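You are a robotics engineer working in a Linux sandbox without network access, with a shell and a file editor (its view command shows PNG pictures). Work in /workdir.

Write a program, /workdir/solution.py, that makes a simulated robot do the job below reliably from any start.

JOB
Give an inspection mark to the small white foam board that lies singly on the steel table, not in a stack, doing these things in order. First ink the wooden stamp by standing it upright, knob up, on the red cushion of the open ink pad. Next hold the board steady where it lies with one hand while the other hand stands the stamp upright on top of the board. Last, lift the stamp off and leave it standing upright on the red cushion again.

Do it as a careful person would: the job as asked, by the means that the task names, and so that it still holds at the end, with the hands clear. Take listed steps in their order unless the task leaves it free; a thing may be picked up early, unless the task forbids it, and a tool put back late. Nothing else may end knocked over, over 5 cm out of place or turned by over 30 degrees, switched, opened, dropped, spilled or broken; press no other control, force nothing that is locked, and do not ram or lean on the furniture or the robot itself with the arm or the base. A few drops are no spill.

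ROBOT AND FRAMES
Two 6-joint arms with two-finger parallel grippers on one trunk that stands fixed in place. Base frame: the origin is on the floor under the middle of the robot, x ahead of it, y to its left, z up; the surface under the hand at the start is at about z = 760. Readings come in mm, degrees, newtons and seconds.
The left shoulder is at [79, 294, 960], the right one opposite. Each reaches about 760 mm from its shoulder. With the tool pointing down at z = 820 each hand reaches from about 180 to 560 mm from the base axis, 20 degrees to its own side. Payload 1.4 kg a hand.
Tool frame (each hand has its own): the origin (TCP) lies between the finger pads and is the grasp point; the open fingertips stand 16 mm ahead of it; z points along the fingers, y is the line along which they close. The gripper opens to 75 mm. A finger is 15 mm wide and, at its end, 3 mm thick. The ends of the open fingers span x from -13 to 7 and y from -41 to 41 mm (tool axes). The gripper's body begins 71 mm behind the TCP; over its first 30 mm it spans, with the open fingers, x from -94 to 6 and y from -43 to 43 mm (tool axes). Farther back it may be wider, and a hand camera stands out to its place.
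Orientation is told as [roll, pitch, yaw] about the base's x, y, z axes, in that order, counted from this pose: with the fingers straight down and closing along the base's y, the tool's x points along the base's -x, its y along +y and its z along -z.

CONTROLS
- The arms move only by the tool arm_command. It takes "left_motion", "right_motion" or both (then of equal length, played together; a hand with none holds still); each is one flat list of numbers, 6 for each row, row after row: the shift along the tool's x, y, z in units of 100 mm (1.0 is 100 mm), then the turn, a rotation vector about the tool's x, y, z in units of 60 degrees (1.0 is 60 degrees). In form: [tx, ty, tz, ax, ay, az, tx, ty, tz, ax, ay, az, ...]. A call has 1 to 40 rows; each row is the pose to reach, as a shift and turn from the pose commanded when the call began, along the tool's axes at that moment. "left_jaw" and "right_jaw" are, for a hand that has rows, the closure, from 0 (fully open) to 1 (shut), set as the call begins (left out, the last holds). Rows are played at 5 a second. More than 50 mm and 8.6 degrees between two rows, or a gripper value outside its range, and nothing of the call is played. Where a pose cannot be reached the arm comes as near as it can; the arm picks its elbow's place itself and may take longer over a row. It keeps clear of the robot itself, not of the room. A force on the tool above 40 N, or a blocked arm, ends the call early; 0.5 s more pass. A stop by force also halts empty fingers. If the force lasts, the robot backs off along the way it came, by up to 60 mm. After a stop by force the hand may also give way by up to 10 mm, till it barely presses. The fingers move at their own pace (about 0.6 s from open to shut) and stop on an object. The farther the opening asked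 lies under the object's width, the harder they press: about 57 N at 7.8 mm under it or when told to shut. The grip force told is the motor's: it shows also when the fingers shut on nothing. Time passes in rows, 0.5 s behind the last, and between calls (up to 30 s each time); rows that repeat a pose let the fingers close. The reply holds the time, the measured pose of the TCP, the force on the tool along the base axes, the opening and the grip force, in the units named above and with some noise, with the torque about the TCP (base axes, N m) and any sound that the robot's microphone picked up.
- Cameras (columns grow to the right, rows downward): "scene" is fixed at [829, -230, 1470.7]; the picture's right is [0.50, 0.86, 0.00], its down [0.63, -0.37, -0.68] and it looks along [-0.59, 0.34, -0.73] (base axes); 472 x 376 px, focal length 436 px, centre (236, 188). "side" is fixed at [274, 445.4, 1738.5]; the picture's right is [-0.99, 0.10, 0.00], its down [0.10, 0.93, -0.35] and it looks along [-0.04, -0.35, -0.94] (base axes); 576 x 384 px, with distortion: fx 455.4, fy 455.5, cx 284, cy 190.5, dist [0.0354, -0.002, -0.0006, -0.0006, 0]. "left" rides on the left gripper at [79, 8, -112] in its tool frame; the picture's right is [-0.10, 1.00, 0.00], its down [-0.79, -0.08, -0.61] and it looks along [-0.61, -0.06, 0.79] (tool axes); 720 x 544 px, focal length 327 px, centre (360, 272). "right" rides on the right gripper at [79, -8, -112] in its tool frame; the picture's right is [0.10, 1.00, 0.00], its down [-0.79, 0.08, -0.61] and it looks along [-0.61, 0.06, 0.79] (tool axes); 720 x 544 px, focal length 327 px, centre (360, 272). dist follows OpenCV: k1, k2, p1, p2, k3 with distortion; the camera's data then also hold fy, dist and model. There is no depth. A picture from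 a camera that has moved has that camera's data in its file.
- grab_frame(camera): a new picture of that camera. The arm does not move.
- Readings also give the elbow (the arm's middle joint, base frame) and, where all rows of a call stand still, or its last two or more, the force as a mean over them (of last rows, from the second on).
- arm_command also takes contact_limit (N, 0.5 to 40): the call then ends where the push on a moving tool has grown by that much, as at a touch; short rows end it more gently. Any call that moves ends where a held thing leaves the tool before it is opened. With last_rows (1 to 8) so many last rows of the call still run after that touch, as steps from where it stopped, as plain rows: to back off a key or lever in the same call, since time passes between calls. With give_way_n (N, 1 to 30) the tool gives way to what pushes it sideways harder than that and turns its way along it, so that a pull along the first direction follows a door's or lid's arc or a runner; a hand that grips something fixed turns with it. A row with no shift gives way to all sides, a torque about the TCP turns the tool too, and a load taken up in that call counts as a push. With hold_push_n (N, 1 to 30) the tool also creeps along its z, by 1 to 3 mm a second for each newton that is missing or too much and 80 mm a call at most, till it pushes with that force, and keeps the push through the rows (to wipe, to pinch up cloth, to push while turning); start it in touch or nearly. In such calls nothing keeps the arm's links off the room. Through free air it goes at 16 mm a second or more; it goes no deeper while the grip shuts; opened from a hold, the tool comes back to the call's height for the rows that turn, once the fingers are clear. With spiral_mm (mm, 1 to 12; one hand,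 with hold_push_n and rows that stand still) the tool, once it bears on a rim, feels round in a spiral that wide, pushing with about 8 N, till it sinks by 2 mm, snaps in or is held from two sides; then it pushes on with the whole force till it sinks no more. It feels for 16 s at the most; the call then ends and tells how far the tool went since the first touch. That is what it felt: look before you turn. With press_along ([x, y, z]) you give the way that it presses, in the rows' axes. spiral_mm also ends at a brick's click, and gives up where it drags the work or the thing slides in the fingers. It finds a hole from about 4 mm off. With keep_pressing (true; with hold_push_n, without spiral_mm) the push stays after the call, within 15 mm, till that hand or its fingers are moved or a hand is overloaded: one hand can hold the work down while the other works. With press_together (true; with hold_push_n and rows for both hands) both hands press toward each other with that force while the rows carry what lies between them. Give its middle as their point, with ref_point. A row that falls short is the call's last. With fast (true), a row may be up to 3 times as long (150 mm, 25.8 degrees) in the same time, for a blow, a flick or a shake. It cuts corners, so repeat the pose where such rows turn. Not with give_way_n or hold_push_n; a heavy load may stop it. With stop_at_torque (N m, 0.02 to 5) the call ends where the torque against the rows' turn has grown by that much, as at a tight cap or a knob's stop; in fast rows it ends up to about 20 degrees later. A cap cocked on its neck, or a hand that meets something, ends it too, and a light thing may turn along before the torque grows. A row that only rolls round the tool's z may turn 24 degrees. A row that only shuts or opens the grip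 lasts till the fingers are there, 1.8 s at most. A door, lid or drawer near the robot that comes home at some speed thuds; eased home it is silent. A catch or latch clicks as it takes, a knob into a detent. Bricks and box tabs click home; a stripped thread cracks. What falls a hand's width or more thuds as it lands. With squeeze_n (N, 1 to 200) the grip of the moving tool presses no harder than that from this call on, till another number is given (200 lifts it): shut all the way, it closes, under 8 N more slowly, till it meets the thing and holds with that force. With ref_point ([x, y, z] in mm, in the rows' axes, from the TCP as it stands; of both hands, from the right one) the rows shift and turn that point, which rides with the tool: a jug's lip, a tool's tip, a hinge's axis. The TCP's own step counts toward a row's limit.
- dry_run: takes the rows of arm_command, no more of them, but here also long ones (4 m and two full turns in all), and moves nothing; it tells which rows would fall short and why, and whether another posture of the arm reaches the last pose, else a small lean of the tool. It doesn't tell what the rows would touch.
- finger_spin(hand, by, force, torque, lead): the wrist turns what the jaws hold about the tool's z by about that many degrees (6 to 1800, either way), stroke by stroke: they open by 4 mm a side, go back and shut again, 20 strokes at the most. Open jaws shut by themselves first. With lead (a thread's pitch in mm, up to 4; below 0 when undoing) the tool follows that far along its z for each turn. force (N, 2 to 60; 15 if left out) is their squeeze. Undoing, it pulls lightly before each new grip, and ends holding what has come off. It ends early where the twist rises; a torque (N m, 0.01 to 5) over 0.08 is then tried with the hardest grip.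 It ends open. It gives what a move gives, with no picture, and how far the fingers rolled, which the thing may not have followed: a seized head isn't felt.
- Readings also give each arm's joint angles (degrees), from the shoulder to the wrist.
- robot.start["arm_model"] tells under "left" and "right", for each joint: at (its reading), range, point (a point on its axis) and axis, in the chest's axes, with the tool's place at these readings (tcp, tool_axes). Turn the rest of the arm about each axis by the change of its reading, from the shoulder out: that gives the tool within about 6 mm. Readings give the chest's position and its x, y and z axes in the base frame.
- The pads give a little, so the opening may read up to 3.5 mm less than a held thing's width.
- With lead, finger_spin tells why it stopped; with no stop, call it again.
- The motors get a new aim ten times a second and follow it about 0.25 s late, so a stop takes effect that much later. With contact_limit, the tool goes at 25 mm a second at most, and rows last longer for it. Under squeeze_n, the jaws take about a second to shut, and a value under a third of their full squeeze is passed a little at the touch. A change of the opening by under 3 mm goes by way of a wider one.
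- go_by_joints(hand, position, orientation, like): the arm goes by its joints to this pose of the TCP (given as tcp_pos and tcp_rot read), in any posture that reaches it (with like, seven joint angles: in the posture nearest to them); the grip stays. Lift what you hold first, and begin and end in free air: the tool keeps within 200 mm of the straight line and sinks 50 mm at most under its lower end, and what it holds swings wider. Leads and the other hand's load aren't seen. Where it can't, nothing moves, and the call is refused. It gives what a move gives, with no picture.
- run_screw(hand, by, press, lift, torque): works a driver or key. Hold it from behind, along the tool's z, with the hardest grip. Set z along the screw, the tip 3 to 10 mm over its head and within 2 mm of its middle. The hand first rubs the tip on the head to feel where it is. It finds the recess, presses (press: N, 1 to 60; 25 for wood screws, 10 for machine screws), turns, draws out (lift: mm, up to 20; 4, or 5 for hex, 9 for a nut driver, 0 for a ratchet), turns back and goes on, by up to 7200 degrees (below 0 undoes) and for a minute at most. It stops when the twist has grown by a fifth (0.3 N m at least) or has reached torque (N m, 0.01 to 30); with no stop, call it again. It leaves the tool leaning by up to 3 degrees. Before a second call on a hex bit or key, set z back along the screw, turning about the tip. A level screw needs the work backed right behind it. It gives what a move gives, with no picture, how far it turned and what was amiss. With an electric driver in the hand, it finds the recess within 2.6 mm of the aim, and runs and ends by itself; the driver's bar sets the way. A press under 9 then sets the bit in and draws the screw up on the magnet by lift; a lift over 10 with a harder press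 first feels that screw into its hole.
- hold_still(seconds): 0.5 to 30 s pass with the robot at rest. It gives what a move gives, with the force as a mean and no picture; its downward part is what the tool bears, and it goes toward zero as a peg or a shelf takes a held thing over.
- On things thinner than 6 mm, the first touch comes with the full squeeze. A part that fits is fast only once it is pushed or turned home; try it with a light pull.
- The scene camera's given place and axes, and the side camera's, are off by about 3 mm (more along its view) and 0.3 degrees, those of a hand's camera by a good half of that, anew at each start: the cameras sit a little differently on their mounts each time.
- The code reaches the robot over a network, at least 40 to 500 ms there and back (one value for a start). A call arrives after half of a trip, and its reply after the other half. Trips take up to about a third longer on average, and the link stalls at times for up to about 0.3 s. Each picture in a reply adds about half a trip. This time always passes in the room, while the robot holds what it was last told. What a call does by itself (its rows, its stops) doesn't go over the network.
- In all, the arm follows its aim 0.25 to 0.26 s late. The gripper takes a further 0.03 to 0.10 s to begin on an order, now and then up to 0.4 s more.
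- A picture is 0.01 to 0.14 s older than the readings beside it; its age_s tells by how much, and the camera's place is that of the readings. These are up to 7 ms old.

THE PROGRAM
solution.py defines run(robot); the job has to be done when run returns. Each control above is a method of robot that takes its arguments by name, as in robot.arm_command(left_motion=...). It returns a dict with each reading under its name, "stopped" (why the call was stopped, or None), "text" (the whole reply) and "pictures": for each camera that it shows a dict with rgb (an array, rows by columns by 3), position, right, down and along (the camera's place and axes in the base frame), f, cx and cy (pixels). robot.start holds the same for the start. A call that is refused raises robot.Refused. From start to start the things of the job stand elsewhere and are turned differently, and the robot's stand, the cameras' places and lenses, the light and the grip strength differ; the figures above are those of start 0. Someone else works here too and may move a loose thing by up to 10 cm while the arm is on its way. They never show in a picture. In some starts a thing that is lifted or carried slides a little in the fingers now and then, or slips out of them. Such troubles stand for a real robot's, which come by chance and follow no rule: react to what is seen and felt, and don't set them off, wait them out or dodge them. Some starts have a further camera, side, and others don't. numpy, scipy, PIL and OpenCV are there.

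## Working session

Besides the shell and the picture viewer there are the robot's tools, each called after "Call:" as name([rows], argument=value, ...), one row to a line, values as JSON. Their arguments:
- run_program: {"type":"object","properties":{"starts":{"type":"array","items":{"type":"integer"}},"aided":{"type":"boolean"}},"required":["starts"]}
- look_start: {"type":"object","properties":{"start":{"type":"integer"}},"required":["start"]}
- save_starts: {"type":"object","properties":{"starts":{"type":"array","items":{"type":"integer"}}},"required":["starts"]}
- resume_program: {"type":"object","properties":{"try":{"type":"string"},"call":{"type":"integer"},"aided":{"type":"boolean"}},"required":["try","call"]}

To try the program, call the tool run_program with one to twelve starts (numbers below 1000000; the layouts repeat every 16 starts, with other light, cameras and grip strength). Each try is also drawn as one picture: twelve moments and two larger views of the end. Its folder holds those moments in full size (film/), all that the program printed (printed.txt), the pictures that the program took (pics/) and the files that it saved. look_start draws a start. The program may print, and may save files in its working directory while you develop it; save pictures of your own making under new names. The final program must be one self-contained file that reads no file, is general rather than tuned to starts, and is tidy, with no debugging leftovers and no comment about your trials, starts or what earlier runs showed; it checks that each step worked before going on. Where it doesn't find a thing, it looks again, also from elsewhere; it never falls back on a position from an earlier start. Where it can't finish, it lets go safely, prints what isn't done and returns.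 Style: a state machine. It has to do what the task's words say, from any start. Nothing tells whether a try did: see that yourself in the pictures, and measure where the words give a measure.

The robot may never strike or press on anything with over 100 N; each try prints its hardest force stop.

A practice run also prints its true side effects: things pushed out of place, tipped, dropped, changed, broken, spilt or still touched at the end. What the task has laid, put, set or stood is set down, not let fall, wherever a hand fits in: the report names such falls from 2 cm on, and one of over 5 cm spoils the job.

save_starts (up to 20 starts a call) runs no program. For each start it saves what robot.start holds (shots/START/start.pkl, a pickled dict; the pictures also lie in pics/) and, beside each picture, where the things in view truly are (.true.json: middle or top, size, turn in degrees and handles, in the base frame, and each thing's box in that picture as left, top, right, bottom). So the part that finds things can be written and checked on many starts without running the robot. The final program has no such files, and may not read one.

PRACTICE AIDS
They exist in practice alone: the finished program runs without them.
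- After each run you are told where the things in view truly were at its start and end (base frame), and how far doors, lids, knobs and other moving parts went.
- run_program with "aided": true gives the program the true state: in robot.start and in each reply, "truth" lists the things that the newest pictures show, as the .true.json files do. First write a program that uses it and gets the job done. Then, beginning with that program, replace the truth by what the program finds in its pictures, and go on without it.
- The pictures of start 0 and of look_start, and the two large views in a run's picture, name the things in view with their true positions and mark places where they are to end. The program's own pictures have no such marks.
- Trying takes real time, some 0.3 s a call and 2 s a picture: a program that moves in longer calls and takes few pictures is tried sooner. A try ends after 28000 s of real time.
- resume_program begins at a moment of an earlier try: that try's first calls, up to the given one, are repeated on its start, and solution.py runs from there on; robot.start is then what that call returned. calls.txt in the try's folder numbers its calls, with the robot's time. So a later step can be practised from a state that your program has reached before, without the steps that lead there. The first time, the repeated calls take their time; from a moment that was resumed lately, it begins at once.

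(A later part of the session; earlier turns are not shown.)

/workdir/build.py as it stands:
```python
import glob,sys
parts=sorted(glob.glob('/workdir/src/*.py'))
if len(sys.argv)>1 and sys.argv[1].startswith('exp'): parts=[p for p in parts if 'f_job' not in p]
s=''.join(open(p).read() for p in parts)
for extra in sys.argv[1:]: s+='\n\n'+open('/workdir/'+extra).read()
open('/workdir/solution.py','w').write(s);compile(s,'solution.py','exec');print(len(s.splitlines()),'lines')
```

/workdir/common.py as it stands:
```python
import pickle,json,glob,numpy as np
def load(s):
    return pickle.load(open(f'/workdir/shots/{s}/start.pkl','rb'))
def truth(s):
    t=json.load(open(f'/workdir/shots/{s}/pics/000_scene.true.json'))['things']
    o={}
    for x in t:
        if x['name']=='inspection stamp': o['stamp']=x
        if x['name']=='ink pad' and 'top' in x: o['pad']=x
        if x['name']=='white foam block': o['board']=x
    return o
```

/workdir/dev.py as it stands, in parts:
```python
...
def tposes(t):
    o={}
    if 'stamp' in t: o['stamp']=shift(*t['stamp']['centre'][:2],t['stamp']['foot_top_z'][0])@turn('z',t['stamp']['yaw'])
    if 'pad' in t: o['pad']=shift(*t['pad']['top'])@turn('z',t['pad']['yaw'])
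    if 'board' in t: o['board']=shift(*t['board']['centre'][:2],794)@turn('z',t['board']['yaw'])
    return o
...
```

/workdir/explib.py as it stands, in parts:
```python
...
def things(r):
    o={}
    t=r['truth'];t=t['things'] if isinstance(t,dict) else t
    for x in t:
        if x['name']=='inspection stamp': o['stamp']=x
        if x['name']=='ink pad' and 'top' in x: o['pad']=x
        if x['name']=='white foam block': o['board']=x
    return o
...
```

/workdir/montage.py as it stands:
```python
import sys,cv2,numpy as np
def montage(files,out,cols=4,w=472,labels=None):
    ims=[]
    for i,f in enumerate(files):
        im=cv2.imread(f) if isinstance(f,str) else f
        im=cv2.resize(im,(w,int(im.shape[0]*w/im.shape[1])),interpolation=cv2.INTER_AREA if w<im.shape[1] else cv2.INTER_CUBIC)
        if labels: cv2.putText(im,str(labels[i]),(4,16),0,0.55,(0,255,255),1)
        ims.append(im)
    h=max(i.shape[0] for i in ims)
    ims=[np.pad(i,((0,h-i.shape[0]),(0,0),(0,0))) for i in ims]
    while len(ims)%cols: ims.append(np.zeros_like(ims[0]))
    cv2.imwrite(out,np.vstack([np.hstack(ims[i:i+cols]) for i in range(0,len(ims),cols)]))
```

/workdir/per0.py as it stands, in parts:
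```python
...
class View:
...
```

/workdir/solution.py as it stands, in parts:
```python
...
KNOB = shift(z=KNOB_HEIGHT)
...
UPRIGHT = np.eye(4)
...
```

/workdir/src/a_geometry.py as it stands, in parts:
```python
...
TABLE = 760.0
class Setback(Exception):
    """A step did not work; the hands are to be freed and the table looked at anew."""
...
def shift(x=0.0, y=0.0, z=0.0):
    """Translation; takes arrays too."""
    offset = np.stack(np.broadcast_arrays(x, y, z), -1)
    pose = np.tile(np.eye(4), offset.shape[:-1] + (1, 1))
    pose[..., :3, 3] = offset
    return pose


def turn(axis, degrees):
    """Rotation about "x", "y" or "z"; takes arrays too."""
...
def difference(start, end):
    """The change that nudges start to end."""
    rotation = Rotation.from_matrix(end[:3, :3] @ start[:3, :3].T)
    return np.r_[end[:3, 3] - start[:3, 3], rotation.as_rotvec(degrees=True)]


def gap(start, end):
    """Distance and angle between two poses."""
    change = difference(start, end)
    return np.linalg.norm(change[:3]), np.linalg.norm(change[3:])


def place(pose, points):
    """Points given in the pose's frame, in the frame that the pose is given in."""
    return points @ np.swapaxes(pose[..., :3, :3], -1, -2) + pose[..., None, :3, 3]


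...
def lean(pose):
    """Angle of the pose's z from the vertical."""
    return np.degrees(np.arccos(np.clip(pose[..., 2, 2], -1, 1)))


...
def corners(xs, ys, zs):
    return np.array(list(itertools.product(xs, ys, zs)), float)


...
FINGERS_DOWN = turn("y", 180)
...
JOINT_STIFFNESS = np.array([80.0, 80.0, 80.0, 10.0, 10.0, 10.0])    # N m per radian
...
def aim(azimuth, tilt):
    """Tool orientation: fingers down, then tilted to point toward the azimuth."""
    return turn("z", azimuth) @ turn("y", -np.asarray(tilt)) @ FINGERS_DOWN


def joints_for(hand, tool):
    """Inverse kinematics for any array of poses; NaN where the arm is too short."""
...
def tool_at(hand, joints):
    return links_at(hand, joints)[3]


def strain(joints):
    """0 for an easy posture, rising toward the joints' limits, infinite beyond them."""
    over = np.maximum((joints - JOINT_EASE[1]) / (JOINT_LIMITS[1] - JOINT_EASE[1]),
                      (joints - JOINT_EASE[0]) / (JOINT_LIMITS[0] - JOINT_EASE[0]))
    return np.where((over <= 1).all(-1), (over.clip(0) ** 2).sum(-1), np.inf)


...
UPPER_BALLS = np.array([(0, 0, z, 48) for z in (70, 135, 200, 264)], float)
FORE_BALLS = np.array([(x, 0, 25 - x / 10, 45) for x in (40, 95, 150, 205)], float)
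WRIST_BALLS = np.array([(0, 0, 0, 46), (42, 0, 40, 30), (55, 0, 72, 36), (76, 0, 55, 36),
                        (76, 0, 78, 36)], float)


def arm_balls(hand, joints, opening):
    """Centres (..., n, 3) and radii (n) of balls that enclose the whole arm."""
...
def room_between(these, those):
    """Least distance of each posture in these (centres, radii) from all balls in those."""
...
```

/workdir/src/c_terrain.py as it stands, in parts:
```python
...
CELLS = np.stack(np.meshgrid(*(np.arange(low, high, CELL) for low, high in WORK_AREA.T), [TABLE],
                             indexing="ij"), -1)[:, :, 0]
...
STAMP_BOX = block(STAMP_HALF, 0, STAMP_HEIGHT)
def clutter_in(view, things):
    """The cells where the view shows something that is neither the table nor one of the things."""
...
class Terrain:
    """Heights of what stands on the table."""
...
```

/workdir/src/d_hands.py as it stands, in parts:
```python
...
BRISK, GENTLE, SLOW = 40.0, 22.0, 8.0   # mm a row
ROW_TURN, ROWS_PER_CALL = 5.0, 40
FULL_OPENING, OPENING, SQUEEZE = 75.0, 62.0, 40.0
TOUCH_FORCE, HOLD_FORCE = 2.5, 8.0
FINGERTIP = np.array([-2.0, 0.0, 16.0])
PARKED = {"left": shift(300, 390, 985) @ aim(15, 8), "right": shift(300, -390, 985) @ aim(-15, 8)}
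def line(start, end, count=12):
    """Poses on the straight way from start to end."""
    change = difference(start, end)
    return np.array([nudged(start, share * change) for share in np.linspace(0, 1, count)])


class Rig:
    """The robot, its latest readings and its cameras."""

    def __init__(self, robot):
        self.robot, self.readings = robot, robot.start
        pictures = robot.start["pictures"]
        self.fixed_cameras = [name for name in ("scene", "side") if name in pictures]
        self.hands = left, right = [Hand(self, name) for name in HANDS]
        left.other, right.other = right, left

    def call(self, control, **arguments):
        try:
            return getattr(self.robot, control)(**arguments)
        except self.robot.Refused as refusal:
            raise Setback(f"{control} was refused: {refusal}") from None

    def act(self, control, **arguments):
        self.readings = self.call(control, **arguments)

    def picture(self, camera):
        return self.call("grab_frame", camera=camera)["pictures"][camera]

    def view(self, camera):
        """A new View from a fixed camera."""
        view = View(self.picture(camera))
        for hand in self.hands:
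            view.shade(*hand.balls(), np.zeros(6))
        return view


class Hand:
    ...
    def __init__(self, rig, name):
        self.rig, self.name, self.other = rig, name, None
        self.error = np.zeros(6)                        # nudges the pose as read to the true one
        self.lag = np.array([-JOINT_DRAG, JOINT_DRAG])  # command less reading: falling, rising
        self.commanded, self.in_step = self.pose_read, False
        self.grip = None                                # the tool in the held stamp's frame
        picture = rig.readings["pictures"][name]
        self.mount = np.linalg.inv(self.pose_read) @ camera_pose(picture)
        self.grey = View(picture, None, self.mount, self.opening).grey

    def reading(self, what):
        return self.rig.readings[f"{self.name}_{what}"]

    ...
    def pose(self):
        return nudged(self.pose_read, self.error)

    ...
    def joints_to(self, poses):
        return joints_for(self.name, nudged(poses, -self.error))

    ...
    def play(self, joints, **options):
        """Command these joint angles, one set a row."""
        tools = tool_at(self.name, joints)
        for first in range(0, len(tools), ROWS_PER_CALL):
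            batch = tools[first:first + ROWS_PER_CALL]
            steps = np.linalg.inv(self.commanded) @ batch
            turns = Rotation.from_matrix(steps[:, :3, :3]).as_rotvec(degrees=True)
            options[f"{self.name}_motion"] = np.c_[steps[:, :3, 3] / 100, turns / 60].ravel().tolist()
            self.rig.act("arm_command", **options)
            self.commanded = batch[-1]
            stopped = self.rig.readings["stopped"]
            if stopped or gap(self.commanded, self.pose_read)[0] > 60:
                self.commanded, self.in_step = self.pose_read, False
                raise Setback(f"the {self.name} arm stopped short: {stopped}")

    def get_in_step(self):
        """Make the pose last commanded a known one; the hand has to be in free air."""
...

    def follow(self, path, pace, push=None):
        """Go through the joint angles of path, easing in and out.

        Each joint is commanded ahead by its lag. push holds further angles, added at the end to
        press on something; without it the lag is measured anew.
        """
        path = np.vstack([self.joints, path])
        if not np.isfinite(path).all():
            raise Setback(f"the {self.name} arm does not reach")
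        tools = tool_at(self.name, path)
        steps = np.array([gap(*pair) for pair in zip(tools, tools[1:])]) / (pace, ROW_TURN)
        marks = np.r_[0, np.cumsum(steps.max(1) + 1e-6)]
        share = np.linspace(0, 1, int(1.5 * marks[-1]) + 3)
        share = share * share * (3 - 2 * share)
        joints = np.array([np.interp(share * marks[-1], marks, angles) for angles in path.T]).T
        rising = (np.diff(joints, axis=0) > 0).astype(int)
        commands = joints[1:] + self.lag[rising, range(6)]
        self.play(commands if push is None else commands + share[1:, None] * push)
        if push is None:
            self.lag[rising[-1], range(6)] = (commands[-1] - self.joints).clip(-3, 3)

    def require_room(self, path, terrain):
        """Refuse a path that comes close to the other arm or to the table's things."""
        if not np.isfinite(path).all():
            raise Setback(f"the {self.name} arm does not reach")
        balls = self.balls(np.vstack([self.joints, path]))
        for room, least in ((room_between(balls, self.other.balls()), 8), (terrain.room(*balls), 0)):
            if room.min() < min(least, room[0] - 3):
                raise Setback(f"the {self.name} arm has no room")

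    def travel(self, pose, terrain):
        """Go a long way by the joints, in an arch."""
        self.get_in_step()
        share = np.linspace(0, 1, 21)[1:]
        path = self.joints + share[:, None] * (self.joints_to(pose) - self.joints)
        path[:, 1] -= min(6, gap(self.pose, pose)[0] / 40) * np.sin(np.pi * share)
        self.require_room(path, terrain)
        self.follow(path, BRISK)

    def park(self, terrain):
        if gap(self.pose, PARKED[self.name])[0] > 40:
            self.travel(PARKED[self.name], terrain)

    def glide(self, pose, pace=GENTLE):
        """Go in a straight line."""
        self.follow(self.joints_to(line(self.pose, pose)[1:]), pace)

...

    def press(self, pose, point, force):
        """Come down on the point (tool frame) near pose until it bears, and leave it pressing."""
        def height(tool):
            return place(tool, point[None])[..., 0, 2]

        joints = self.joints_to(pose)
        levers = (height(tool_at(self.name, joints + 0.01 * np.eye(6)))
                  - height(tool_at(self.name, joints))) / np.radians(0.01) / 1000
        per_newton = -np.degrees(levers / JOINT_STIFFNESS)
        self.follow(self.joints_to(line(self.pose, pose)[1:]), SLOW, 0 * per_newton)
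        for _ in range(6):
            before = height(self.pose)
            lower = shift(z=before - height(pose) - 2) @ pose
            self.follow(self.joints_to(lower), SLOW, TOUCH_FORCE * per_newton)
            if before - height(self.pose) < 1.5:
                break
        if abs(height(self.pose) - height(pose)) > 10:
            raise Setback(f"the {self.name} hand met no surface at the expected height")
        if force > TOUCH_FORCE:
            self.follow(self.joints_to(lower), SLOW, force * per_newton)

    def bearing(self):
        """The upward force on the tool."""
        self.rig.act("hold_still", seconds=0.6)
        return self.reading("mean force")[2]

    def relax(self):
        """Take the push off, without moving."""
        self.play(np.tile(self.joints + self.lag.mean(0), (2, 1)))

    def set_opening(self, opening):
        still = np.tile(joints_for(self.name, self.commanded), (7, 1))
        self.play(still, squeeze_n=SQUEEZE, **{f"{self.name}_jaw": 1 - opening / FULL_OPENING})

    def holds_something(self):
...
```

Call:
run_program(starts=[0], aided=true)

```text
start 0: the program crashed; ended at 66 s after 39 calls; force stops 0; side effects: none; picture: runs/007_start0/film.png
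truly, at the start (base frame, mm): inspection stamp middle [221.0, -30.0, 798.0], turned 1.0 degrees; ink pad top [307.0, 349.0, 774.0], turned -102.0 degrees; white foam block middle [443.0, -60.0, 777.0], turned 117.0 degrees; ink pad middle [342.0, 342.0, 768.0], turned -102.0 degrees; count key middle [439.0, -208.0, 797.0], slid to -0.0 (shut 0.0, open 5.0); zero key middle [439.0, -247.0, 797.0], slid to -0.0 (shut 0.0, open 5.0); tally counter middle [455.0, -225.0, 783.0], turned -90.0 degrees; second hooked bottom flap middle [493.0, 458.0, 789.0], turned to 3.7 degrees (shut 90.0, open 0.0); second hooked bottom flap middle [480.0, 456.0, 773.0], turned to 2.5 degrees (shut 90.0, open 0.0); second hooked bottom flap middle [491.0, 460.0, 786.0], turned to 3.5 degrees (shut 90.0, open 0.0); second hooked bottom flap middle [490.0, 462.0, 783.0], turned to 2.7 degrees (shut 90.0, open 0.0); second hooked bottom flap middle [509.0, 457.0, 791.0], turned to 2.5 degrees (shut 90.0, open 0.0); second hooked bottom flap middle [489.0, 463.0, 779.0], turned to 2.5 degrees (shut 90.0, open 0.0); second hooked bottom flap middle [523.0, 453.0, 798.0], turned to 3.6 degrees (shut 90.0, open 0.0); second hooked bottom flap middle [488.0, 465.0, 776.0], turned to 2.3 degrees (shut 90.0, open 0.0); second hooked bottom flap middle [520.0, 461.0, 795.0], turned to 3.2 degrees (shut 90.0, open 0.0)
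truly, at the end (base frame, mm): inspection stamp middle [221.0, -30.0, 798.0], turned 1.0 degrees; ink pad top [307.0, 349.0, 774.0], turned -102.0 degrees; white foam block middle [443.0, -60.0, 777.0], turned 117.0 degrees; lid middle [665.0, 424.0, 772.0], turned to 2.4 degrees (shut 90.0, open -15.0); gift carton blank middle [560.0, 454.0, 775.0], turned -106.0 degrees; second hooked bottom flap middle [523.0, 453.0, 798.0], turned to 3.6 degrees (shut 90.0, open 0.0); second hooked bottom flap middle [509.0, 457.0, 791.0], turned to 2.5 degrees (shut 90.0, open 0.0); check scale tare button middle [446.0, -461.0, 779.0], slid to -0.0 (shut 0.0, open 2.0); second hooked bottom flap middle [520.0, 461.0, 795.0], turned to 3.2 degrees (shut 90.0, open 0.0); second hooked bottom flap middle [493.0, 458.0, 789.0], turned to 3.7 degrees (shut 90.0, open 0.0); second hooked bottom flap middle [480.0, 456.0, 773.0], turned to 2.5 degrees (shut 90.0, open 0.0); second hooked bottom flap middle [491.0, 460.0, 786.0], turned to 3.5 degrees (shut 90.0, open 0.0); ink pad middle [342.0, 342.0, 768.0], turned -102.0 degrees; second hooked bottom flap middle [490.0, 462.0, 783.0], turned to 2.7 degrees (shut 90.0, open 0.0); gift carton blank middle [573.0, 468.0, 790.0], turned -98.0 degrees; second hooked bottom flap middle [489.0, 463.0, 779.0], turned to 2.5 degrees (shut 90.0, open 0.0)
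truly, parts that move: count key slides from 0 (shut) to 5 (open) mm: -0 at the start, -0 to -0 on the way, -0 at the end; zero key slides from 0 (shut) to 5 (open) mm: -0 at the start, -0 to -0 on the way, -0 at the end; second hooked bottom flap turns from 90 (shut) to 0 (open) degrees: 3.7 at the start, 3.7 to 3.7 on the way, 3.7 at the end; second hooked bottom flap turns from 90 (shut) to 0 (open) degrees: 2.5 at the start, 2.5 to 2.5 on the way, 2.5 at the end; second hooked bottom flap turns from 90 (shut) to 0 (open) degrees: 3.5 at the start, 3.5 to 3.5 on the way, 3.5 at the end; second hooked bottom flap turns from 90 (shut) to 0 (open) degrees: 2.7 at the start, 2.7 to 2.7 on the way, 2.7 at the end; second hooked bottom flap turns from 90 (shut) to 0 (open) degrees: 2.5 at the start, 2.5 to 2.5 on the way, 2.5 at the end; second hooked bottom flap turns from 90 (shut) to 0 (open) degrees: 2.5 at the start, 2.5 to 2.5 on the way, 2.5 at the end
0.2 -0.5 -0.3  0.0 -0.1 -0.1] [-2.0 -3.3 -5.0 -1.4 -2.9 -2.5  2.8  5.0  2.7  3.0  3.0  2.4]
right [ 0.3  0.2 -1.4  0.1  0.1  0.0] [-2.1 -5.0 -5.0 -0.8 -3.0 -2.5  2.0  3.6  3.2  3.0  2.1  2.5]
travel [-1.7  0.1 -0.9  0.2  0.3  0.1] [-16.5  24.6 107.9  37.8   0.4  -1.5]
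 glide [ 2.1 -0.1  1.9 -0.3 -0.0  0.1] [-1.0 -3.3 -5.0 -6.6  0.1 -0.5  0.7  4.3  6.6  3.0  1.7  2.2]
 glide [-0.9  0.2 -1.5  0.1 -0.0  0.0] [-0.4 -3.6 -5.0 -2.6  0.1  0.1  0.7  4.3  2.9  3.0  0.6  2.2]
 glide [-0.1  0.2  0.7  0.1  0.1  0.0] [-0.4 -3.2 -3.7 -2.6 -0.9  0.1  0.9  4.3  2.9  0.3  0.6  2.4]
 air 1.8 [-0.12, -0.21, 1.75] [-0.0  2.4  1.4  0.2  0.0 -0.0]
 f 2.5 [ 0.4 -0.1  6.3] [ 0.3  0.1  0.6  0.0 -0.0 -0.1] lag [-0.1  1.3  1.0 -0.8  0.1 -0.1]
 f 5 [-0.6  0.2  8.3] [-0.0 -0.0  0.2  0.1 -0.0 -0.1] lag [ 0.0  1.9  1.2 -0.7 -0.0 -0.0]
 f 8 [ 0.8 -0.6 10.8] [ 0.1  0.8 -0.2  0.0  0.1 -0.1] lag [-0.1  2.5  1.7 -0.7 -0.0 -0.2]
 f 12 [ 1.1 -0.5 14.5] [-0.2  0.7 -0.6  0.1  0.1 -0.1] lag [-0.1  3.4  2.2 -0.5  0.0 -0.1]
 f 16 [-0.3  0.0 18.1] [-0.7  0.1 -1.1  0.1  0.2 -0.2] lag [ 0.0  4.3  2.7 -0.4 -0.1 -0.1]
 relax 1.7 [ 0.4  0.2  1.0  0.1 -0.1 -0.1]
travel [ 0.4 -1.6  1.4 -0.2 -0.2 -0.0] [-11.7  33.3 103.1   3.4   1.0  -1.4]
 glide [-1.5 -0.4 -0.9 -0.1  0.1 -0.1] [-0.4 -9.9 -2.4 -2.9 -0.3  0.4  1.6  6.7  1.2  2.4  1.8  1.3]
 glide [-1.3  0.6 -1.9  0.0  0.2 -0.0] [-0.4 -9.9 -4.9 -2.9 -0.3  0.4  1.1  5.8  1.2  3.8  2.2  0.9]
 glide [-0.7 -0.6  0.5  0.0  0.2 -0.1] [ 0.4 -8.9 -3.9 -2.9 -0.3  0.2  1.1  5.8  1.2 -0.1  2.4  0.9]
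 air 2.1 [0.0, -0.11, 2.09] [-0.0  3.5  2.3  7.6 -0.1 -0.0]
 f 2.5 [-0.7  0.0  6.3] [ 0.5 -0.4  5.9 -0.1 -0.3 -0.1] lag [ 0.0  1.8  0.9  1.5  0.2 -0.0]
 f 5 [-2.8  0.4  6.8] [ 0.1  0.4  5.2 -0.0 -0.2 -0.0] lag [-0.0  2.6  0.5  3.9  0.2 -0.0]
Traceback (most recent call last):
  File "solution.py", line 869, in run
    L.follow(L.joints_to(low),SLOW,f*per);L.bearing()
    ~~~~~~~~^^^^^^^^^^^^^^^^^^^^^^^^^^^^^
  File "solution.py", line 774, in follow
    self.play(commands if push is None else commands + share[1:, None] * push)
    ~~~~~~~~~^^^^^^^^^^^^^^^^^^^^^^^^^^^^^^^^^^^^^^^^^^^^^^^^^^^^^^^^^^^^^^^^^
  File "solution.py", line 746, in play
    raise Setback(f"the {self.name} arm stopped short: {stopped}")
<run_path>.Setback: the left arm stopped short: None
```

```bash
cd /workdir; python - <<'EOF'
p='src/d_hands.py';s=open(p).read()
s=s.replace('''            stopped = self.rig.readings["stopped"]
            if stopped or gap(self.commanded, self.pose_read)[0] > 60:
                self.commanded, self.in_step = self.pose_read, False
                raise Setback(f"the {self.name} arm stopped short: {stopped}")
''','''            if self.rig.readings["stopped"]:
                self.stopped(self.rig.readings["stopped"])

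    def stopped(self, reason):
        self.commanded, self.in_step = self.pose_read, False
        raise Setback(f"the {self.name} arm stopped short: {reason}")
''')
a=s.index('    def follow(');b=s.index('    def require_room(')
s=s[:a]+'''    def follow(self, path, pace):
        """Go through the joint angles of path, easing in and out.

        Each joint is commanded ahead by its lag, which is measured anew at the end.
        """
        path = np.vstack([self.joints, path])
        if not np.isfinite(path).all():
            raise Setback(f"the {self.name} arm does not reach")
        tools = tool_at(self.name, path)
        steps = np.array([gap(*pair) for pair in zip(tools, tools[1:])]) / (pace, ROW_TURN)
        marks = np.r_[0, np.cumsum(steps.max(1) + 1e-6)]
        share = np.linspace(0, 1, int(1.5 * marks[-1]) + 3)
        share = share * share * (3 - 2 * share)
        joints = np.array([np.interp(share * marks[-1], marks, angles) for angles in path.T]).T
        rising = (np.diff(joints, axis=0) > 0).astype(int)
        commands = joints[1:] + self.lag[rising, range(6)]
        self.play(commands)
        if gap(tools[-1], self.pose_read)[0] > 30:
            self.stopped("it is far from its aim")
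        self.lag[rising[-1], range(6)] = (commands[-1] - self.joints).clip(-2, 2)

    def ramp(self, joints, rows):
        """Change the command evenly to these joint angles."""
        self.play(np.linspace(joints_for(self.name, self.commanded), joints, rows + 1)[1:])

'''+s[b:]
a=s.index('    def press(');b=s.index('    def bearing(')
s=s[:a]+'''    def lean_on(self, pose, point, force=None):
        """Command what would make the point (tool frame) press straight down, at that pose.

        Without a force it is a light touch, by which a free point would sink a few millimetres.
        """
        joints = self.joints_to(pose)
        heights = place(tool_at(self.name, joints + np.eye(7, 6) / 100), point)[:, 0, 2]
        levers = (heights[:6] - heights[6]) / np.radians(0.01)
        per_newton = -np.degrees(levers / JOINT_STIFFNESS / 1000)
        if force is None:
            force = TOUCH_SINK / -(levers @ np.radians(per_newton))
        side = 0.5 + 0.5 * np.tanh(per_newton / 0.05)
        lag = self.lag[0] * (1 - side) + self.lag[1] * side
        self.ramp(joints + lag + force * per_newton, 3 + int(force))

    def touch_down(self, pose, point):
        """Come down until the point (tool frame) bears, near pose; return where it does."""
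        def above(tool):
            return (place(tool, point) - place(pose, point))[0, 2]

        self.glide(shift(z=4) @ pose, SLOW)
        for _ in range(6):
            before = above(self.pose)
            self.lean_on(shift(z=before) @ pose, point)
            if before - above(self.pose) < 1.5 or above(self.pose) < -12:
                break
        if abs(above(self.pose)) > 10:
            raise Setback(f"the {self.name} hand met no surface at the expected height")
        return shift(z=above(self.pose)) @ pose

'''+s[b:]
s=s.replace("self.play(np.tile(self.joints + self.lag.mean(0), (2, 1)))","self.ramp(self.joints + self.lag.mean(0), 4)")
s=s.replace("TOUCH_FORCE, HOLD_FORCE = 2.5, 8.0\nFINGERTIP = np.array([-2.0, 0.0, 16.0])","TOUCH_SINK, HOLD_FORCE = 6.0, 7.0\nFINGERTIP = np.array([[-2.0, 0.0, 16.0]])")
open(p,'w').write(s)
EOF
cat > exp_press.py <<'EOF'
import pickle
def run(robot):
    np.set_printoptions(precision=1,suppress=True,linewidth=170,floatmode='fixed',sign=' ')
    rig=Rig(robot);L,R=rig.hands;ter=Terrain({},np.zeros(CELLS.shape[:2],bool));log=[];f_=open('o.txt','w')
    def pr(*a): print(*a,file=f_,flush=True)
    for h in rig.hands: h.park(ter)
    L.set_opening(0);lag=lambda:(joints_for('left',L.commanded)-L.joints)
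    for x,y,az,tilt,roll in [(560,200,-10,40,0),(480,130,-70,35,0),(480,130,-30,35,-70)]:
        P=shift(x,y,TABLE)@aim(az,tilt)@turn('z',roll)@shift(*-FINGERTIP[0]);up=shift(z=25)@P
        L.travel(shift(z=60)@P,ter);pr('travel',difference(shift(z=60)@P,L.pose),lag()*10)
        rig.act('hold_still',seconds=3);pr(' wait ',difference(shift(z=60)@P,L.pose),lag()*10)
        for i in range(3): q=L.joints;L.glide(up);pr(' glide',difference(up,L.pose),lag()*10,(L.joints-q)*10)
        rig.act('hold_still',seconds=3);pr(' wait ',difference(up,L.pose),lag()*10,L.reading('mean force'))
        o=L.lean_on
        def lo(*a): o(*a);pr('  lean',difference(P,L.pose),L.reading('ft_force'))
        L.lean_on=lo
        try: low=L.touch_down(P,FINGERTIP)
        except Setback as e: pr(e);low=L.pose
        del L.lean_on
        for f in (None,4,7,10):
            L.lean_on(low,FINGERTIP,f);L.bearing()
            pr(' f',f,np.array(L.reading('mean force')),difference(P,L.pose),'lag',lag())
            log.append((L.joints,lag(),L.reading('mean force'),L.reading('wrist_torque')))
        L.relax();pr(' relax',round(L.bearing(),1),difference(P,L.pose))
        L.glide(shift(z=60)@P)
    pickle.dump(log,open('press.pkl','wb'))
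EOF
python build.py exp_press.py
```

```text
892 lines
```

Call:
run_program(starts=[0], aided=true)

```text
start 0: the program ran to its end; ended at 142 s after 62 calls; force stops 0; side effects: none; picture: runs/008_start0/film.png
truly, at the start (base frame, mm): inspection stamp middle [221.0, -30.0, 798.0], turned 1.0 degrees; ink pad top [307.0, 349.0, 774.0], turned -102.0 degrees; white foam block middle [443.0, -60.0, 777.0], turned 117.0 degrees; ink pad middle [342.0, 342.0, 768.0], turned -102.0 degrees; count key middle [439.0, -208.0, 797.0], slid to -0.0 (shut 0.0, open 5.0); zero key middle [439.0, -247.0, 797.0], slid to -0.0 (shut 0.0, open 5.0); tally counter middle [455.0, -225.0, 783.0], turned -90.0 degrees; second hooked bottom flap middle [493.0, 458.0, 789.0], turned to 3.7 degrees (shut 90.0, open 0.0); second hooked bottom flap middle [480.0, 456.0, 773.0], turned to 2.5 degrees (shut 90.0, open 0.0); second hooked bottom flap middle [491.0, 460.0, 786.0], turned to 3.5 degrees (shut 90.0, open 0.0); second hooked bottom flap middle [490.0, 462.0, 783.0], turned to 2.7 degrees (shut 90.0, open 0.0); second hooked bottom flap middle [509.0, 457.0, 791.0], turned to 2.5 degrees (shut 90.0, open 0.0); second hooked bottom flap middle [489.0, 463.0, 779.0], turned to 2.5 degrees (shut 90.0, open 0.0); second hooked bottom flap middle [523.0, 453.0, 798.0], turned to 3.6 degrees (shut 90.0, open 0.0); second hooked bottom flap middle [488.0, 465.0, 776.0], turned to 2.3 degrees (shut 90.0, open 0.0); second hooked bottom flap middle [520.0, 461.0, 795.0], turned to 3.2 degrees (shut 90.0, open 0.0)
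truly, at the end (base frame, mm): inspection stamp middle [221.0, -30.0, 798.0], turned 1.0 degrees; ink pad top [307.0, 349.0, 774.0], turned -102.0 degrees; white foam block middle [443.0, -60.0, 777.0], turned 117.0 degrees; check scale tare button middle [446.0, -461.0, 779.0], slid to -0.0 (shut 0.0, open 2.0); ink pad middle [342.0, 342.0, 768.0], turned -102.0 degrees; zero key middle [439.0, -247.0, 797.0], slid to -0.0 (shut 0.0, open 5.0); count key middle [439.0, -208.0, 797.0], slid to -0.0 (shut 0.0, open 5.0); tally counter middle [455.0, -225.0, 783.0], turned -90.0 degrees; check scale middle [535.0, -410.0, 769.0], turned -93.0 degrees; second hooked bottom flap middle [523.0, 453.0, 798.0], turned to 3.6 degrees (shut 90.0, open 0.0); second hooked bottom flap middle [480.0, 456.0, 773.0], turned to 2.5 degrees (shut 90.0, open 0.0); second hooked bottom flap middle [509.0, 457.0, 791.0], turned to 2.5 degrees (shut 90.0, open 0.0); second hooked bottom flap middle [493.0, 458.0, 789.0], turned to 3.7 degrees (shut 90.0, open 0.0); second hooked bottom flap middle [491.0, 460.0, 786.0], turned to 3.5 degrees (shut 90.0, open 0.0); gold label sticker middle [485.0, -545.0, 760.0], turned -90.0 degrees; gold label sticker middle [445.0, -585.0, 760.0], turned -90.0 degrees
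truly, parts that move: count key slides from 0 (shut) to 5 (open) mm: -0 at the start, -0 to -0 on the way, -0 at the end; zero key slides from 0 (shut) to 5 (open) mm: -0 at the start, -0 to -0 on the way, -0 at the end; second hooked bottom flap turns from 90 (shut) to 0 (open) degrees: 3.7 at the start, 3.7 to 3.7 on the way, 3.7 at the end; second hooked bottom flap turns from 90 (shut) to 0 (open) degrees: 2.5 at the start, 2.5 to 2.5 on the way, 2.5 at the end; second hooked bottom flap turns from 90 (shut) to 0 (open) degrees: 3.5 at the start, 3.5 to 3.5 on the way, 3.5 at the end; second hooked bottom flap turns from 90 (shut) to 0 (open) degrees: 2.7 at the start, 2.7 to 2.7 on the way, 2.7 at the end; second hooked bottom flap turns from 90 (shut) to 0 (open) degrees: 2.5 at the start, 2.5 to 2.5 on the way, 2.5 at the end; second hooked bottom flap turns from 90 (shut) to 0 (open) degrees: 2.5 at the start, 2.5 to 2.5 on the way, 2.5 at the end
```

```bash
cd /workdir; cat $(ls -d runs/* | tail -1)/o.txt
```

```text
travel [ 1.2  0.1  2.2  0.0 -0.2  0.2] [-1.9  6.3 -2.3 -4.2  1.3 -1.7]
 wait  [ 1.0 -0.2  1.8  0.0 -0.2  0.1] [-1.7  6.1 -3.0 -3.3  1.7 -2.3]
 glide [-0.4  1.2 -0.5  0.3  0.0 -0.0] [ 1.4  6.3  4.4 -4.5 -2.8  0.7] [  0.8  45.9  22.6 -65.4   0.5   2.9]
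 glide [ 1.6 -0.9  2.0 -0.2 -0.3 -0.1] [-2.0 -4.3  0.3 -4.9 -0.8 -1.8] [-0.4 -0.8 -3.3  0.1 -3.7 -2.6]
 glide [-1.4 -0.3 -1.3 -0.0  0.0 -0.1] [-1.5  6.7 -0.0 -0.8  1.6 -2.2] [-0.6  0.4  7.1 -4.4  1.7  0.3]
 wait  [-1.4 -0.8 -1.5 -0.1  0.0 -0.2] [-1.2  6.2  0.2 -0.5  2.4 -2.0] [-0.27, 0.32, 1.33]
  lean [ 0.7 -1.1  6.2 -0.0 -0.2 -0.0] [-4.9, -0.2, 2.7]
 f None [-2.5  0.7  4.0] [ 1.0 -0.4  6.4 -0.0 -0.2 -0.0] lag [-0.0  1.2  0.5  1.3 -0.0 -0.1]
 f 4 [-1.5  0.5  6.0] [ 0.3 -0.8  5.3 -0.0 -0.1  0.0] lag [ 0.0  2.1  1.1  3.6 -0.1 -0.0]
 f 7 [-0.2  0.1  9.4] [-0.1 -0.2  4.6 -0.1  0.1  0.0] lag [-0.1  3.1  1.9  5.7 -0.0 -0.0]
 f 10 [ 1.1 -0.2 12.0] [-1.4 -0.4  3.5  0.0  0.2 -0.0] lag [ 0.0  4.2  2.3  8.2 -0.1 -0.0]
 relax 3.0 [ 1.1 -0.8  6.7 -0.1 -0.4  0.1]
travel [-1.2  1.8 -3.2  0.8  0.5  0.5] [-0.6  6.2 -5.8  5.1 -7.3  3.7]
 wait  [-1.1  1.6 -3.2  0.8  0.5  0.4] [-0.5  5.7 -4.9  4.3 -7.0  2.8]
 glide [ 0.3 -1.5  0.0 -0.3 -0.1 -0.2] [ 0.2  5.5  2.4 -1.4 -4.5  3.4] [  0.3  37.6  25.6 -70.1 -10.5   2.8]
 glide [-0.6 -0.1  0.5 -0.2  0.3  0.1] [ -0.5 -10.0   3.2   2.3   4.2  -1.2] [ 1.4 -1.1 -0.5  4.7  0.3 -1.4]
 glide [-0.1 -0.1 -0.5  0.1  0.1  0.0] [-0.3  4.5  4.1 -2.2  3.6  4.0] [-1.0  1.4 -0.1 -1.9  3.1  0.5]
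 wait  [-0.2  0.3 -0.8  0.2  0.1  0.0] [-0.5  4.2  4.2 -2.8  2.9  3.5] [0.38, -0.09, 1.55]
  lean [-0.8  0.3  6.6 -0.1  0.2 -0.1] [1.4, 0.1, 4.0]
 f None [ 1.2 -0.3  5.2] [-0.9  0.2  6.6 -0.1  0.2 -0.1] lag [-0.1  1.3  1.0  0.6  1.0 -0.0]
 f 4 [-1.0  0.6  7.1] [-1.5 -0.1  6.1 -0.1  0.2 -0.0] lag [ 0.0  2.1  1.2  1.9  1.7  0.1]
 f 7 [-0.4  0.0 10.1] [-1.4  1.0  5.6  0.0  0.2 -0.0] lag [-0.1  3.0  1.8  2.9  2.6 -0.1]
 f 10 [ 2.0 -0.3 12.6] [-2.1  1.1  4.9  0.2  0.1  0.1] lag [-0.0  4.0  2.0  4.5  3.2  0.1]
 relax 0.9 [-0.7 -0.6  7.4 -0.3 -0.2 -0.0]
travel [-0.1 -1.4  1.0 -0.1 -0.7 -0.6] [ 1.2 -7.0  2.7 -3.1  4.0 -5.7]
 wait  [-0.1 -1.3  1.1 -0.1 -0.7 -0.5] [ 1.2 -6.6  2.4 -3.1  3.4 -4.9]
 glide [-1.5  0.4 -2.3  0.2  0.5  0.4] [ 2.4  6.2  2.2 -5.8  0.2 -1.9] [  0.4  58.1  14.8 -61.2   4.9  -7.5]
 glide [ 1.0  0.6 -0.3  0.1 -0.2  0.2] [ 2.0 -7.8 -4.2 -3.4 -4.4  3.3] [ 1.5 -1.0 -0.5 -5.1 -1.9  3.3]
 glide [ 0.7 -1.1  0.9 -0.1 -0.2 -0.1] [ 0.9 -7.6 -2.8  3.7 -4.2  3.3] [-1.5 -1.1 -1.4  2.3 -2.1  0.6]
 wait  [ 0.8 -1.2  1.1  0.0 -0.2 -0.1] [ 1.3 -7.2 -2.9  4.0 -5.2  3.2] [1.52, -0.33, -2.24]
  lean [-0.6 -0.0  4.7 -0.2 -0.0 -0.0] [-1.6, 0.4, 5.6]
 f None [-2.2  0.2  4.6] [-0.5 -0.1  4.7 -0.2 -0.0 -0.0] lag [ 0.1  1.2  0.0  1.4  0.6  0.5]
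 f 4 [-2.3  0.6  5.8] [-0.8  0.2  4.3  0.0  0.2 -0.1] lag [ 0.1  2.1  0.8  3.0  1.3  0.8]
 f 7 [-2.2  0.5  9.0] [-1.0  0.5  3.5  0.0  0.3 -0.2] lag [ 0.0  2.8  1.4  4.9  2.3  1.1]
 f 10 [-0.3  0.1 12.7] [-1.8  0.8  2.6 -0.0  0.5 -0.1] lag [-0.0  3.7  2.0  6.9  3.3  1.5]
 relax 1.2 [ 0.1 -0.0  5.5 -0.6  0.1 -0.2]
```

```bash
cd /workdir; python - <<'EOF'
p='src/d_hands.py';s=open(p).read()
s=s.replace('''class Rig:''','''def standoff(tool, share=1.0):
    """The pose from which the hand looks at its work and goes in."""
    return shift(z=20 * share) @ tool @ shift(z=-70 * share)


class Rig:''')
s=s.replace('''        picture = rig.readings["pictures"][name]
''','''        self.close_in = False                           # whether it is down among the things
        picture = rig.readings["pictures"][name]
''')
s=s.replace('''        """Go a long way by the joints, in an arch."""
        self.get_in_step()
''','''        """Go a long way by the joints, in an arch."""
        self.back_off()
        self.get_in_step()
''')
s=s.replace('''    def glide(self''','''    def go_in(self, pose):
        """Go from near the pose's standoff to the pose."""
        self.close_in = True
        halfway = standoff(pose, 0.5)
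        way = np.vstack([line(self.pose, halfway)[1:], line(halfway, pose)[1:]])
        self.follow(self.joints_to(way), GENTLE)

    def back_off(self):
        """Leave the things by the way in, or else by raising the shoulder."""
        if self.close_in:
            path = self.joints_to(line(self.pose, standoff(self.pose))[1:])
            if not np.isfinite(path).all():
                path = self.joints - np.linspace(1, 10, 10)[:, None] * np.eye(6)[1]
            self.follow(path, GENTLE)
            self.close_in = False

    def glide(self''')
s=s.replace('''    def set_opening(self, opening):
''','''    def set_opening(self, opening):
        if abs(self.opening - opening) < 3:
            return
''')
open(p,'w').write(s)
EOF
cat > src/e_plans.py <<'EOF'


# ---------------------------------------------------------------- planning

CLEARANCE = 20.0        # of the carried stamp over what lies under it
EASY_TRANSFER = 7.0     # cost above which a stop on the table is considered

Transfer = namedtuple("Transfer", "cost hand grip goal")
Marking = namedtuple("Marking", "cost stamper grip mark hold")


def knob_grips():
    """Poses of the tool on the knob, in the stamp's frame, and how much each is disliked."""
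    tilts = (-60, -50, -40, -30, -15, 0, 10, 20, 30, 38, 45, 52, 60)
    azimuth, tilt, depth = corners(range(0, 360, 10), tilts, (8, -4)).T
    costs = np.minimum(((tilt - 24) / 22) ** 2, 5) + 4 * (depth < 0)
    return KNOB @ aim(azimuth, tilt) @ shift(4, 0, depth), costs


def board_marks():
    """Poses for the stamp near the middle of the board, in the board's frame, and their costs."""
    x, y, yaw = corners((-24, 0, 24), (-8, 8), range(0, 360, 90)).T
    return shift(x, y) @ turn("z", yaw), (x / 40) ** 2


def board_holds():
    """Poses of the shut hand that presses near the board's edge, in its frame, and their costs."""
    spots = np.vstack([corners((-58, 58), (-33, 0, 33), (0,)), corners((-25, 25), (-35, 35), (0,))])
    azimuth, tilt, roll = corners(range(0, 360, 12), range(-20, 61, 10), (-90, -45, 0, 45, 90)).T
    turns = aim(azimuth, tilt) @ turn("z", roll)
    costs = (lean(turns @ FINGERS_DOWN) / 35) ** 2 + (3 * turns[:, 2, 1]) ** 2
    poses = shift(*spots.T)[:, None] @ turns @ shift(*-FINGERTIP[0])
    return poses.reshape(-1, 4, 4), np.tile(costs, len(spots))


GRIPS, GRIP_COSTS = knob_grips()
MARKS, MARK_COSTS = board_marks()
HOLDS, HOLD_COSTS = board_holds()
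ON_CUSHION = turn("z", np.array([0, 180]))


def burden(hand, tools, terrain, opening=OPENING, touching=0):
    """How awkward the tool poses are; touching counts the balls of each finger that may touch."""
    joints = hand.joints_to(tools)
    costs = strain(joints)
    possible = np.isfinite(costs)
    centres, radii = hand.balls(joints[possible], opening)
    free = np.r_[:ARM_BALL_COUNT, ARM_BALL_COUNT + 2 * touching:len(radii)]
    room = terrain.room(centres[:, free], radii[free])
    costs[possible] += np.where(room > 0, ((16 - room).clip(0) / 10) ** 2, np.inf)
    return costs


def access(hand, tools, terrain, **options):
    """The burden of going in to the tool poses."""
    costs = burden(hand, tools, terrain, **options)
    possible = np.isfinite(costs)
    costs[possible] += burden(hand, standoff(tools[possible]), terrain) / 4
    return costs


def usable_grips(hand, stamp, terrain):
    """The grips by which the hand can take or leave the stamp at that pose, and their costs."""
    costs = GRIP_COSTS + access(hand, stamp @ GRIPS, terrain)
    return GRIPS[np.isfinite(costs)], costs[np.isfinite(costs)]


def carry_path(start, goal, terrain):
    """Poses of the stamp on the straight way to above its goal, low over what lies there."""
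    distance, angle = gap(start @ KNOB, goal @ KNOB)
    poses = line(start @ KNOB, goal @ KNOB, 2 + int(distance / 15 + angle / 8)) @ np.linalg.inv(KNOB)
    boxes = place(poses, STAMP_BOX)
    middles = boxes.mean(1)[:, :2]
    ground = (terrain.height(middles, 45) - 0.8 * cdist(middles, middles)).max(1)
    return shift(z=ground + CLEARANCE - boxes[..., 2].min(1)) @ poses


def can_carry(hand, grip, start, goal, terrain):
    return np.isfinite(burden(hand, carry_path(start, goal, terrain) @ grip, terrain)).all()


def cheapest(costs, count):
    """Indices of the least finite costs in an array, the least first."""
    order = np.argsort(costs, axis=None)[:min(count, np.isfinite(costs).sum())]
    return zip(*np.unravel_index(order, costs.shape))


def best_transfer(hands, stamp, goals, goal_costs, terrain):
    """The easiest way for one hand to take the stamp to one of the goals."""
    best = Transfer(np.inf, None, None, None)
    for hand in hands:
        grips, grip_costs = usable_grips(hand, stamp, terrain)
        costs = grip_costs + access(hand, goals[:, None] @ grips, terrain) + goal_costs[:, None]
        for goal, grip in cheapest(costs, 60):
            if costs[goal, grip] >= best.cost:
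                break
            if can_carry(hand, grips[grip], stamp, goals[goal], terrain):
                best = Transfer(costs[goal, grip], hand, grips[grip], goals[goal])
    return best


def free_spots(terrain, rest=UPRIGHT):
    """Poses for the stamp on bare parts of the table."""
    spots = corners(range(235, 480, 45), range(-225, 320, 45), (TABLE,))
    spots = spots[terrain.height(spots, 62) == TABLE]
    return (shift(*spots.T)[:, None] @ turn("z", np.arange(0, 360, 30)) @ rest).reshape(-1, 4, 4)


def way_cost(start, goals):
    return np.linalg.norm(goals[:, :2, 3] - start[:2, 3], axis=1) / 200


def plan_transfer(hands, things, terrain):
    """The next Transfer toward the cushion, and whether it ends there."""
    stamp, cushion = things["stamp"], things["pad"] @ ON_CUSHION
    direct = best_transfer(hands, stamp, cushion, np.zeros(2), terrain)
    if direct.cost < EASY_TRANSFER:
        return direct, True
    spots = free_spots(terrain)
    onward = np.full(len(spots), np.inf)
    for hand in hands:
        grips, grip_costs = usable_grips(hand, cushion[0], terrain)
        costs = grip_costs + access(hand, spots[:, None] @ grips, terrain)
        onward = np.minimum(onward, costs.min(1, initial=np.inf))
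    spots, onward = spots[onward < EASY_TRANSFER + 20], onward[onward < EASY_TRANSFER + 20]
    relay = best_transfer(hands, stamp, spots, onward + way_cost(stamp, spots), terrain)
    if relay.cost + 2 < direct.cost:
        return relay, False
    if direct.hand is None:
        raise Setback("no hand can take the stamp where it lies")
    return direct, True


def plan_marking(hands, things, terrain, terrain_with_stamp):
    """Who stamps by which grip, and where on the board the stamp and the holding hand go."""
    def crowding(room):
        return np.where(room > 12, ((38 - room).clip(0) / 11) ** 2, np.inf)

    def hand_part(balls):
        return balls[0][..., UPPER_BALL_COUNT:, :], balls[1][UPPER_BALL_COUNT:]

    stamp, board = things["stamp"], things["board"]
    best = Marking(np.inf, None, None, None, None)
    for stamper in hands:
        holder = stamper.other
        grips, grip_costs = usable_grips(stamper, stamp, terrain)
        tools = board @ MARKS[:, None] @ grips
        costs = grip_costs + access(stamper, tools, terrain) + MARK_COSTS[:, None]
        hold_costs = HOLD_COSTS + access(holder, board @ HOLDS, terrain_with_stamp, opening=0,
                                         touching=4)
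        holds, hold_costs = HOLDS[np.isfinite(hold_costs)], hold_costs[np.isfinite(hold_costs)]
        centres, radii = hand_part(holder.balls(holder.joints_to(board @ holds), 0))
        for mark, grip in cheapest(costs, 400):
            among = np.flatnonzero(costs[mark, grip] + hold_costs < best.cost)
            if not len(among):
                break
            path = carry_path(stamp, board @ MARKS[mark], terrain)
            way = np.vstack([path[::2] @ grips[grip], standoff(stamp @ grips[grip])[None]])
            foot = place(board @ MARKS[mark], corners((-14, 14), (0,), (12,))), np.full(2, 12.0)
            room = np.full(len(holds), np.inf)
            for balls in (foot, hand_part(stamper.balls(stamper.joints_to(tools[mark, grip]), OPENING)),
                          hand_part(stamper.balls(stamper.joints_to(way), OPENING))):
                room[among] = np.minimum(room[among], room_between((centres[among], radii), balls))
                totals = costs[mark, grip] + hold_costs[among] + crowding(room[among])
                order = np.argsort(totals)
                among = among[order[totals[order] < best.cost]]
                if not len(among):
                    break
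            if len(among) and np.isfinite(burden(stamper, path @ grips[grip], terrain)).all():
                best = Marking(totals.min(), stamper, grips[grip], MARKS[mark], holds[among[0]])
    if best.stamper is None:
        raise Setback("the two hands find no room on the board")
    return best
EOF
python - <<'EOF'
p='/workdir/src/a_geometry.py';s=open(p).read()
s=s.replace('''                        (76, 0, 78, 36)], float)
''','''                        (76, 0, 78, 36)], float)
UPPER_BALL_COUNT = len(UPPER_BALLS)
ARM_BALL_COUNT = len(UPPER_BALLS) + len(FORE_BALLS) + len(WRIST_BALLS)
''')
open(p,'w').write(s)
EOF
cat > t_plan.py <<'EOF'
from dev import *
import sys
class FakeRobot:
    Refused=ValueError
    def __init__(s,n): s.start=load(n)
def azt(T):
    z=T[:3,2];return np.array([np.degrees(np.arctan2(z[1],z[0])),lean(T@FINGERS_DOWN),np.degrees(np.arcsin(T[2,1])),np.degrees(np.arcsin(T[2,0]))]).round()
if __name__=='__main__':
  for s in range(16):
    rig=Rig(FakeRobot(s));T=tposes(truth(s));cl=clutter_in(View(rig.readings['pictures']['scene']),T)&(CELLS[...,1]<-150)&(CELLS[...,0]>400)
    t0=time.time();out=[]
    for i in range(3):
        ter=Terrain(T,cl,['stamp']);tr,last=plan_transfer(rig.hands,T,ter);out.append(f"{tr.hand.name[0]} c{tr.cost:.1f} {azt(T['stamp']@tr.grip)[:2]}->{azt(tr.goal@tr.grip)[:1]}{'' if last else tr.goal[:2,3]}");T['stamp']=tr.goal
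        if last: break
    t1=time.time();m=plan_marking(rig.hands,T,ter,Terrain(T,cl));h=m.stamper.other
    st=m.stamper.balls(m.stamper.joints_to(T['board']@m.mark@m.grip),OPENING);hb=h.balls(h.joints_to(T['board']@m.hold),0)
    print(s,*out,f'{t1-t0:.1f}s |',m.stamper.name[0],round(m.cost,1),azt(T['board']@m.mark@m.grip)[:2],m.mark[:2,3],'hold',place(m.hold,FINGERTIP)[0,:2],azt(T['board']@m.hold),'room',room_between(st,hb).round(),f'{time.time()-t1:.1f}s')
EOF
python t_plan.py
```

```text
0 l c0.0 [-29.0  20.0]->[ 48.0] 0.1s | l 0.8 [-83.0  30.0] [24.0 -8.0] hold [-58.0  33.0] [ 81.0  10.0  10.0   0.0] room 38.0 10.2s
1 l c0.1 [-65.0  30.0]->[ 41.0] 0.1s | l 1.9 [-72.0  38.0] [-24.0  -8.0] hold [ 58.0  33.0] [ 90.0  20.0  14.0  14.0] room 37.0 6.2s
2 l c0.1 [-50.0  30.0]->[ 35.0] 0.1s | l 1.2 [-85.0  38.0] [24.0 -8.0] hold [-58.0  33.0] [59.0 10.0 10.0 -0.0] room 35.0 6.7s
3 l c0.0 [-27.0  20.0]->[-61.0] 0.1s | l 2.7 [-55.0  30.0] [-24.0   8.0] hold [ 58.0 -33.0] [ 45.0  30.0  21.0 -21.0] room 35.0 7.4s
4 r c0.4 [ 59.0  38.0]->[ 39.0] 0.1s | l 3.1 [-54.0  45.0] [ 24.0   8.0] hold [-58.0 -33.0] [ 32.0  30.0  21.0 -21.0] room 38.0 4.2s
5 l c0.0 [-26.0  20.0]->[-50.0] 0.1s | l 1.1 [-89.0  38.0] [ 24.0   8.0] hold [-58.0 -33.0] [ 113.0   10.0    7.0    7.0] room 39.0 7.3s
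6 l c0.0 [-89.0  20.0]->[-48.0] 0.1s | l 0.9 [-68.0  30.0] [-24.0   8.0] hold [ 58.0 -33.0] [96.0 10.0 10.0 -0.0] room 35.0 25.6s
7 l c0.0 [-93.0  20.0]->[-11.0] 0.1s | l 1.3 [-85.0  30.0] [-24.0   8.0] hold [ 58.0 -33.0] [ 129.0   20.0   14.0   14.0] room 45.0 21.2s
8 l c0.0 [-85.0  20.0]->[ 35.0] 0.1s | l 1.6 [-49.0  38.0] [ 0.0 -8.0] hold [-58.0  33.0] [ 63.0  20.0  14.0 -14.0] room 32.0 21.2s
9 l c0.0 [-39.0  20.0]->[-34.0] 0.1s | l 1.7 [-63.0  38.0] [24.0 -8.0] hold [-58.0  33.0] [ 39.0  20.0  14.0 -14.0] room 39.0 7.8s
10 r c0.0 [-28.0  20.0]->[ 96.0] 0.1s | r 2.6 [ 43.0  45.0] [ 24.0   8.0] hold [-58.0 -33.0] [-59.0  40.0   0.0 -40.0] room 37.0 10.0s
11 l c0.5 [-75.0  38.0]->[ 52.0] 0.1s | l 1.3 [-55.0  30.0] [-24.0   8.0] hold [ 58.0 -33.0] [ 59.0  20.0  14.0 -14.0] room 37.0 20.1s
12 l c0.0 [-84.0  20.0]->[-9.0] 0.1s | l 1.0 [-61.0  38.0] [24.0 -8.0] hold [-58.0  33.0] [55.0 10.0  7.0 -7.0] room 41.0 11.8s
13 l c0.0 [-42.0  20.0]->[-46.0] 0.1s | l 2.0 [-70.0  38.0] [24.0 -8.0] hold [-58.0  33.0] [ 32.0  20.0  14.0 -14.0] room 39.0 5.3s
14 r c0.1 [-39.0  30.0]->[ 102.0] 0.1s | l 2.6 [-80.0  45.0] [-24.0  -8.0] hold [ 58.0   0.0] [32.0 10.0  7.0 -7.0] room 37.0 4.8s
15 l c0.1 [-51.0  30.0]->[-59.0] 0.0s | l 1.0 [-64.0  38.0] [-24.0  -8.0] hold [ 58.0  33.0] [52.0 10.0  7.0 -7.0] room 40.0 1.2s
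```

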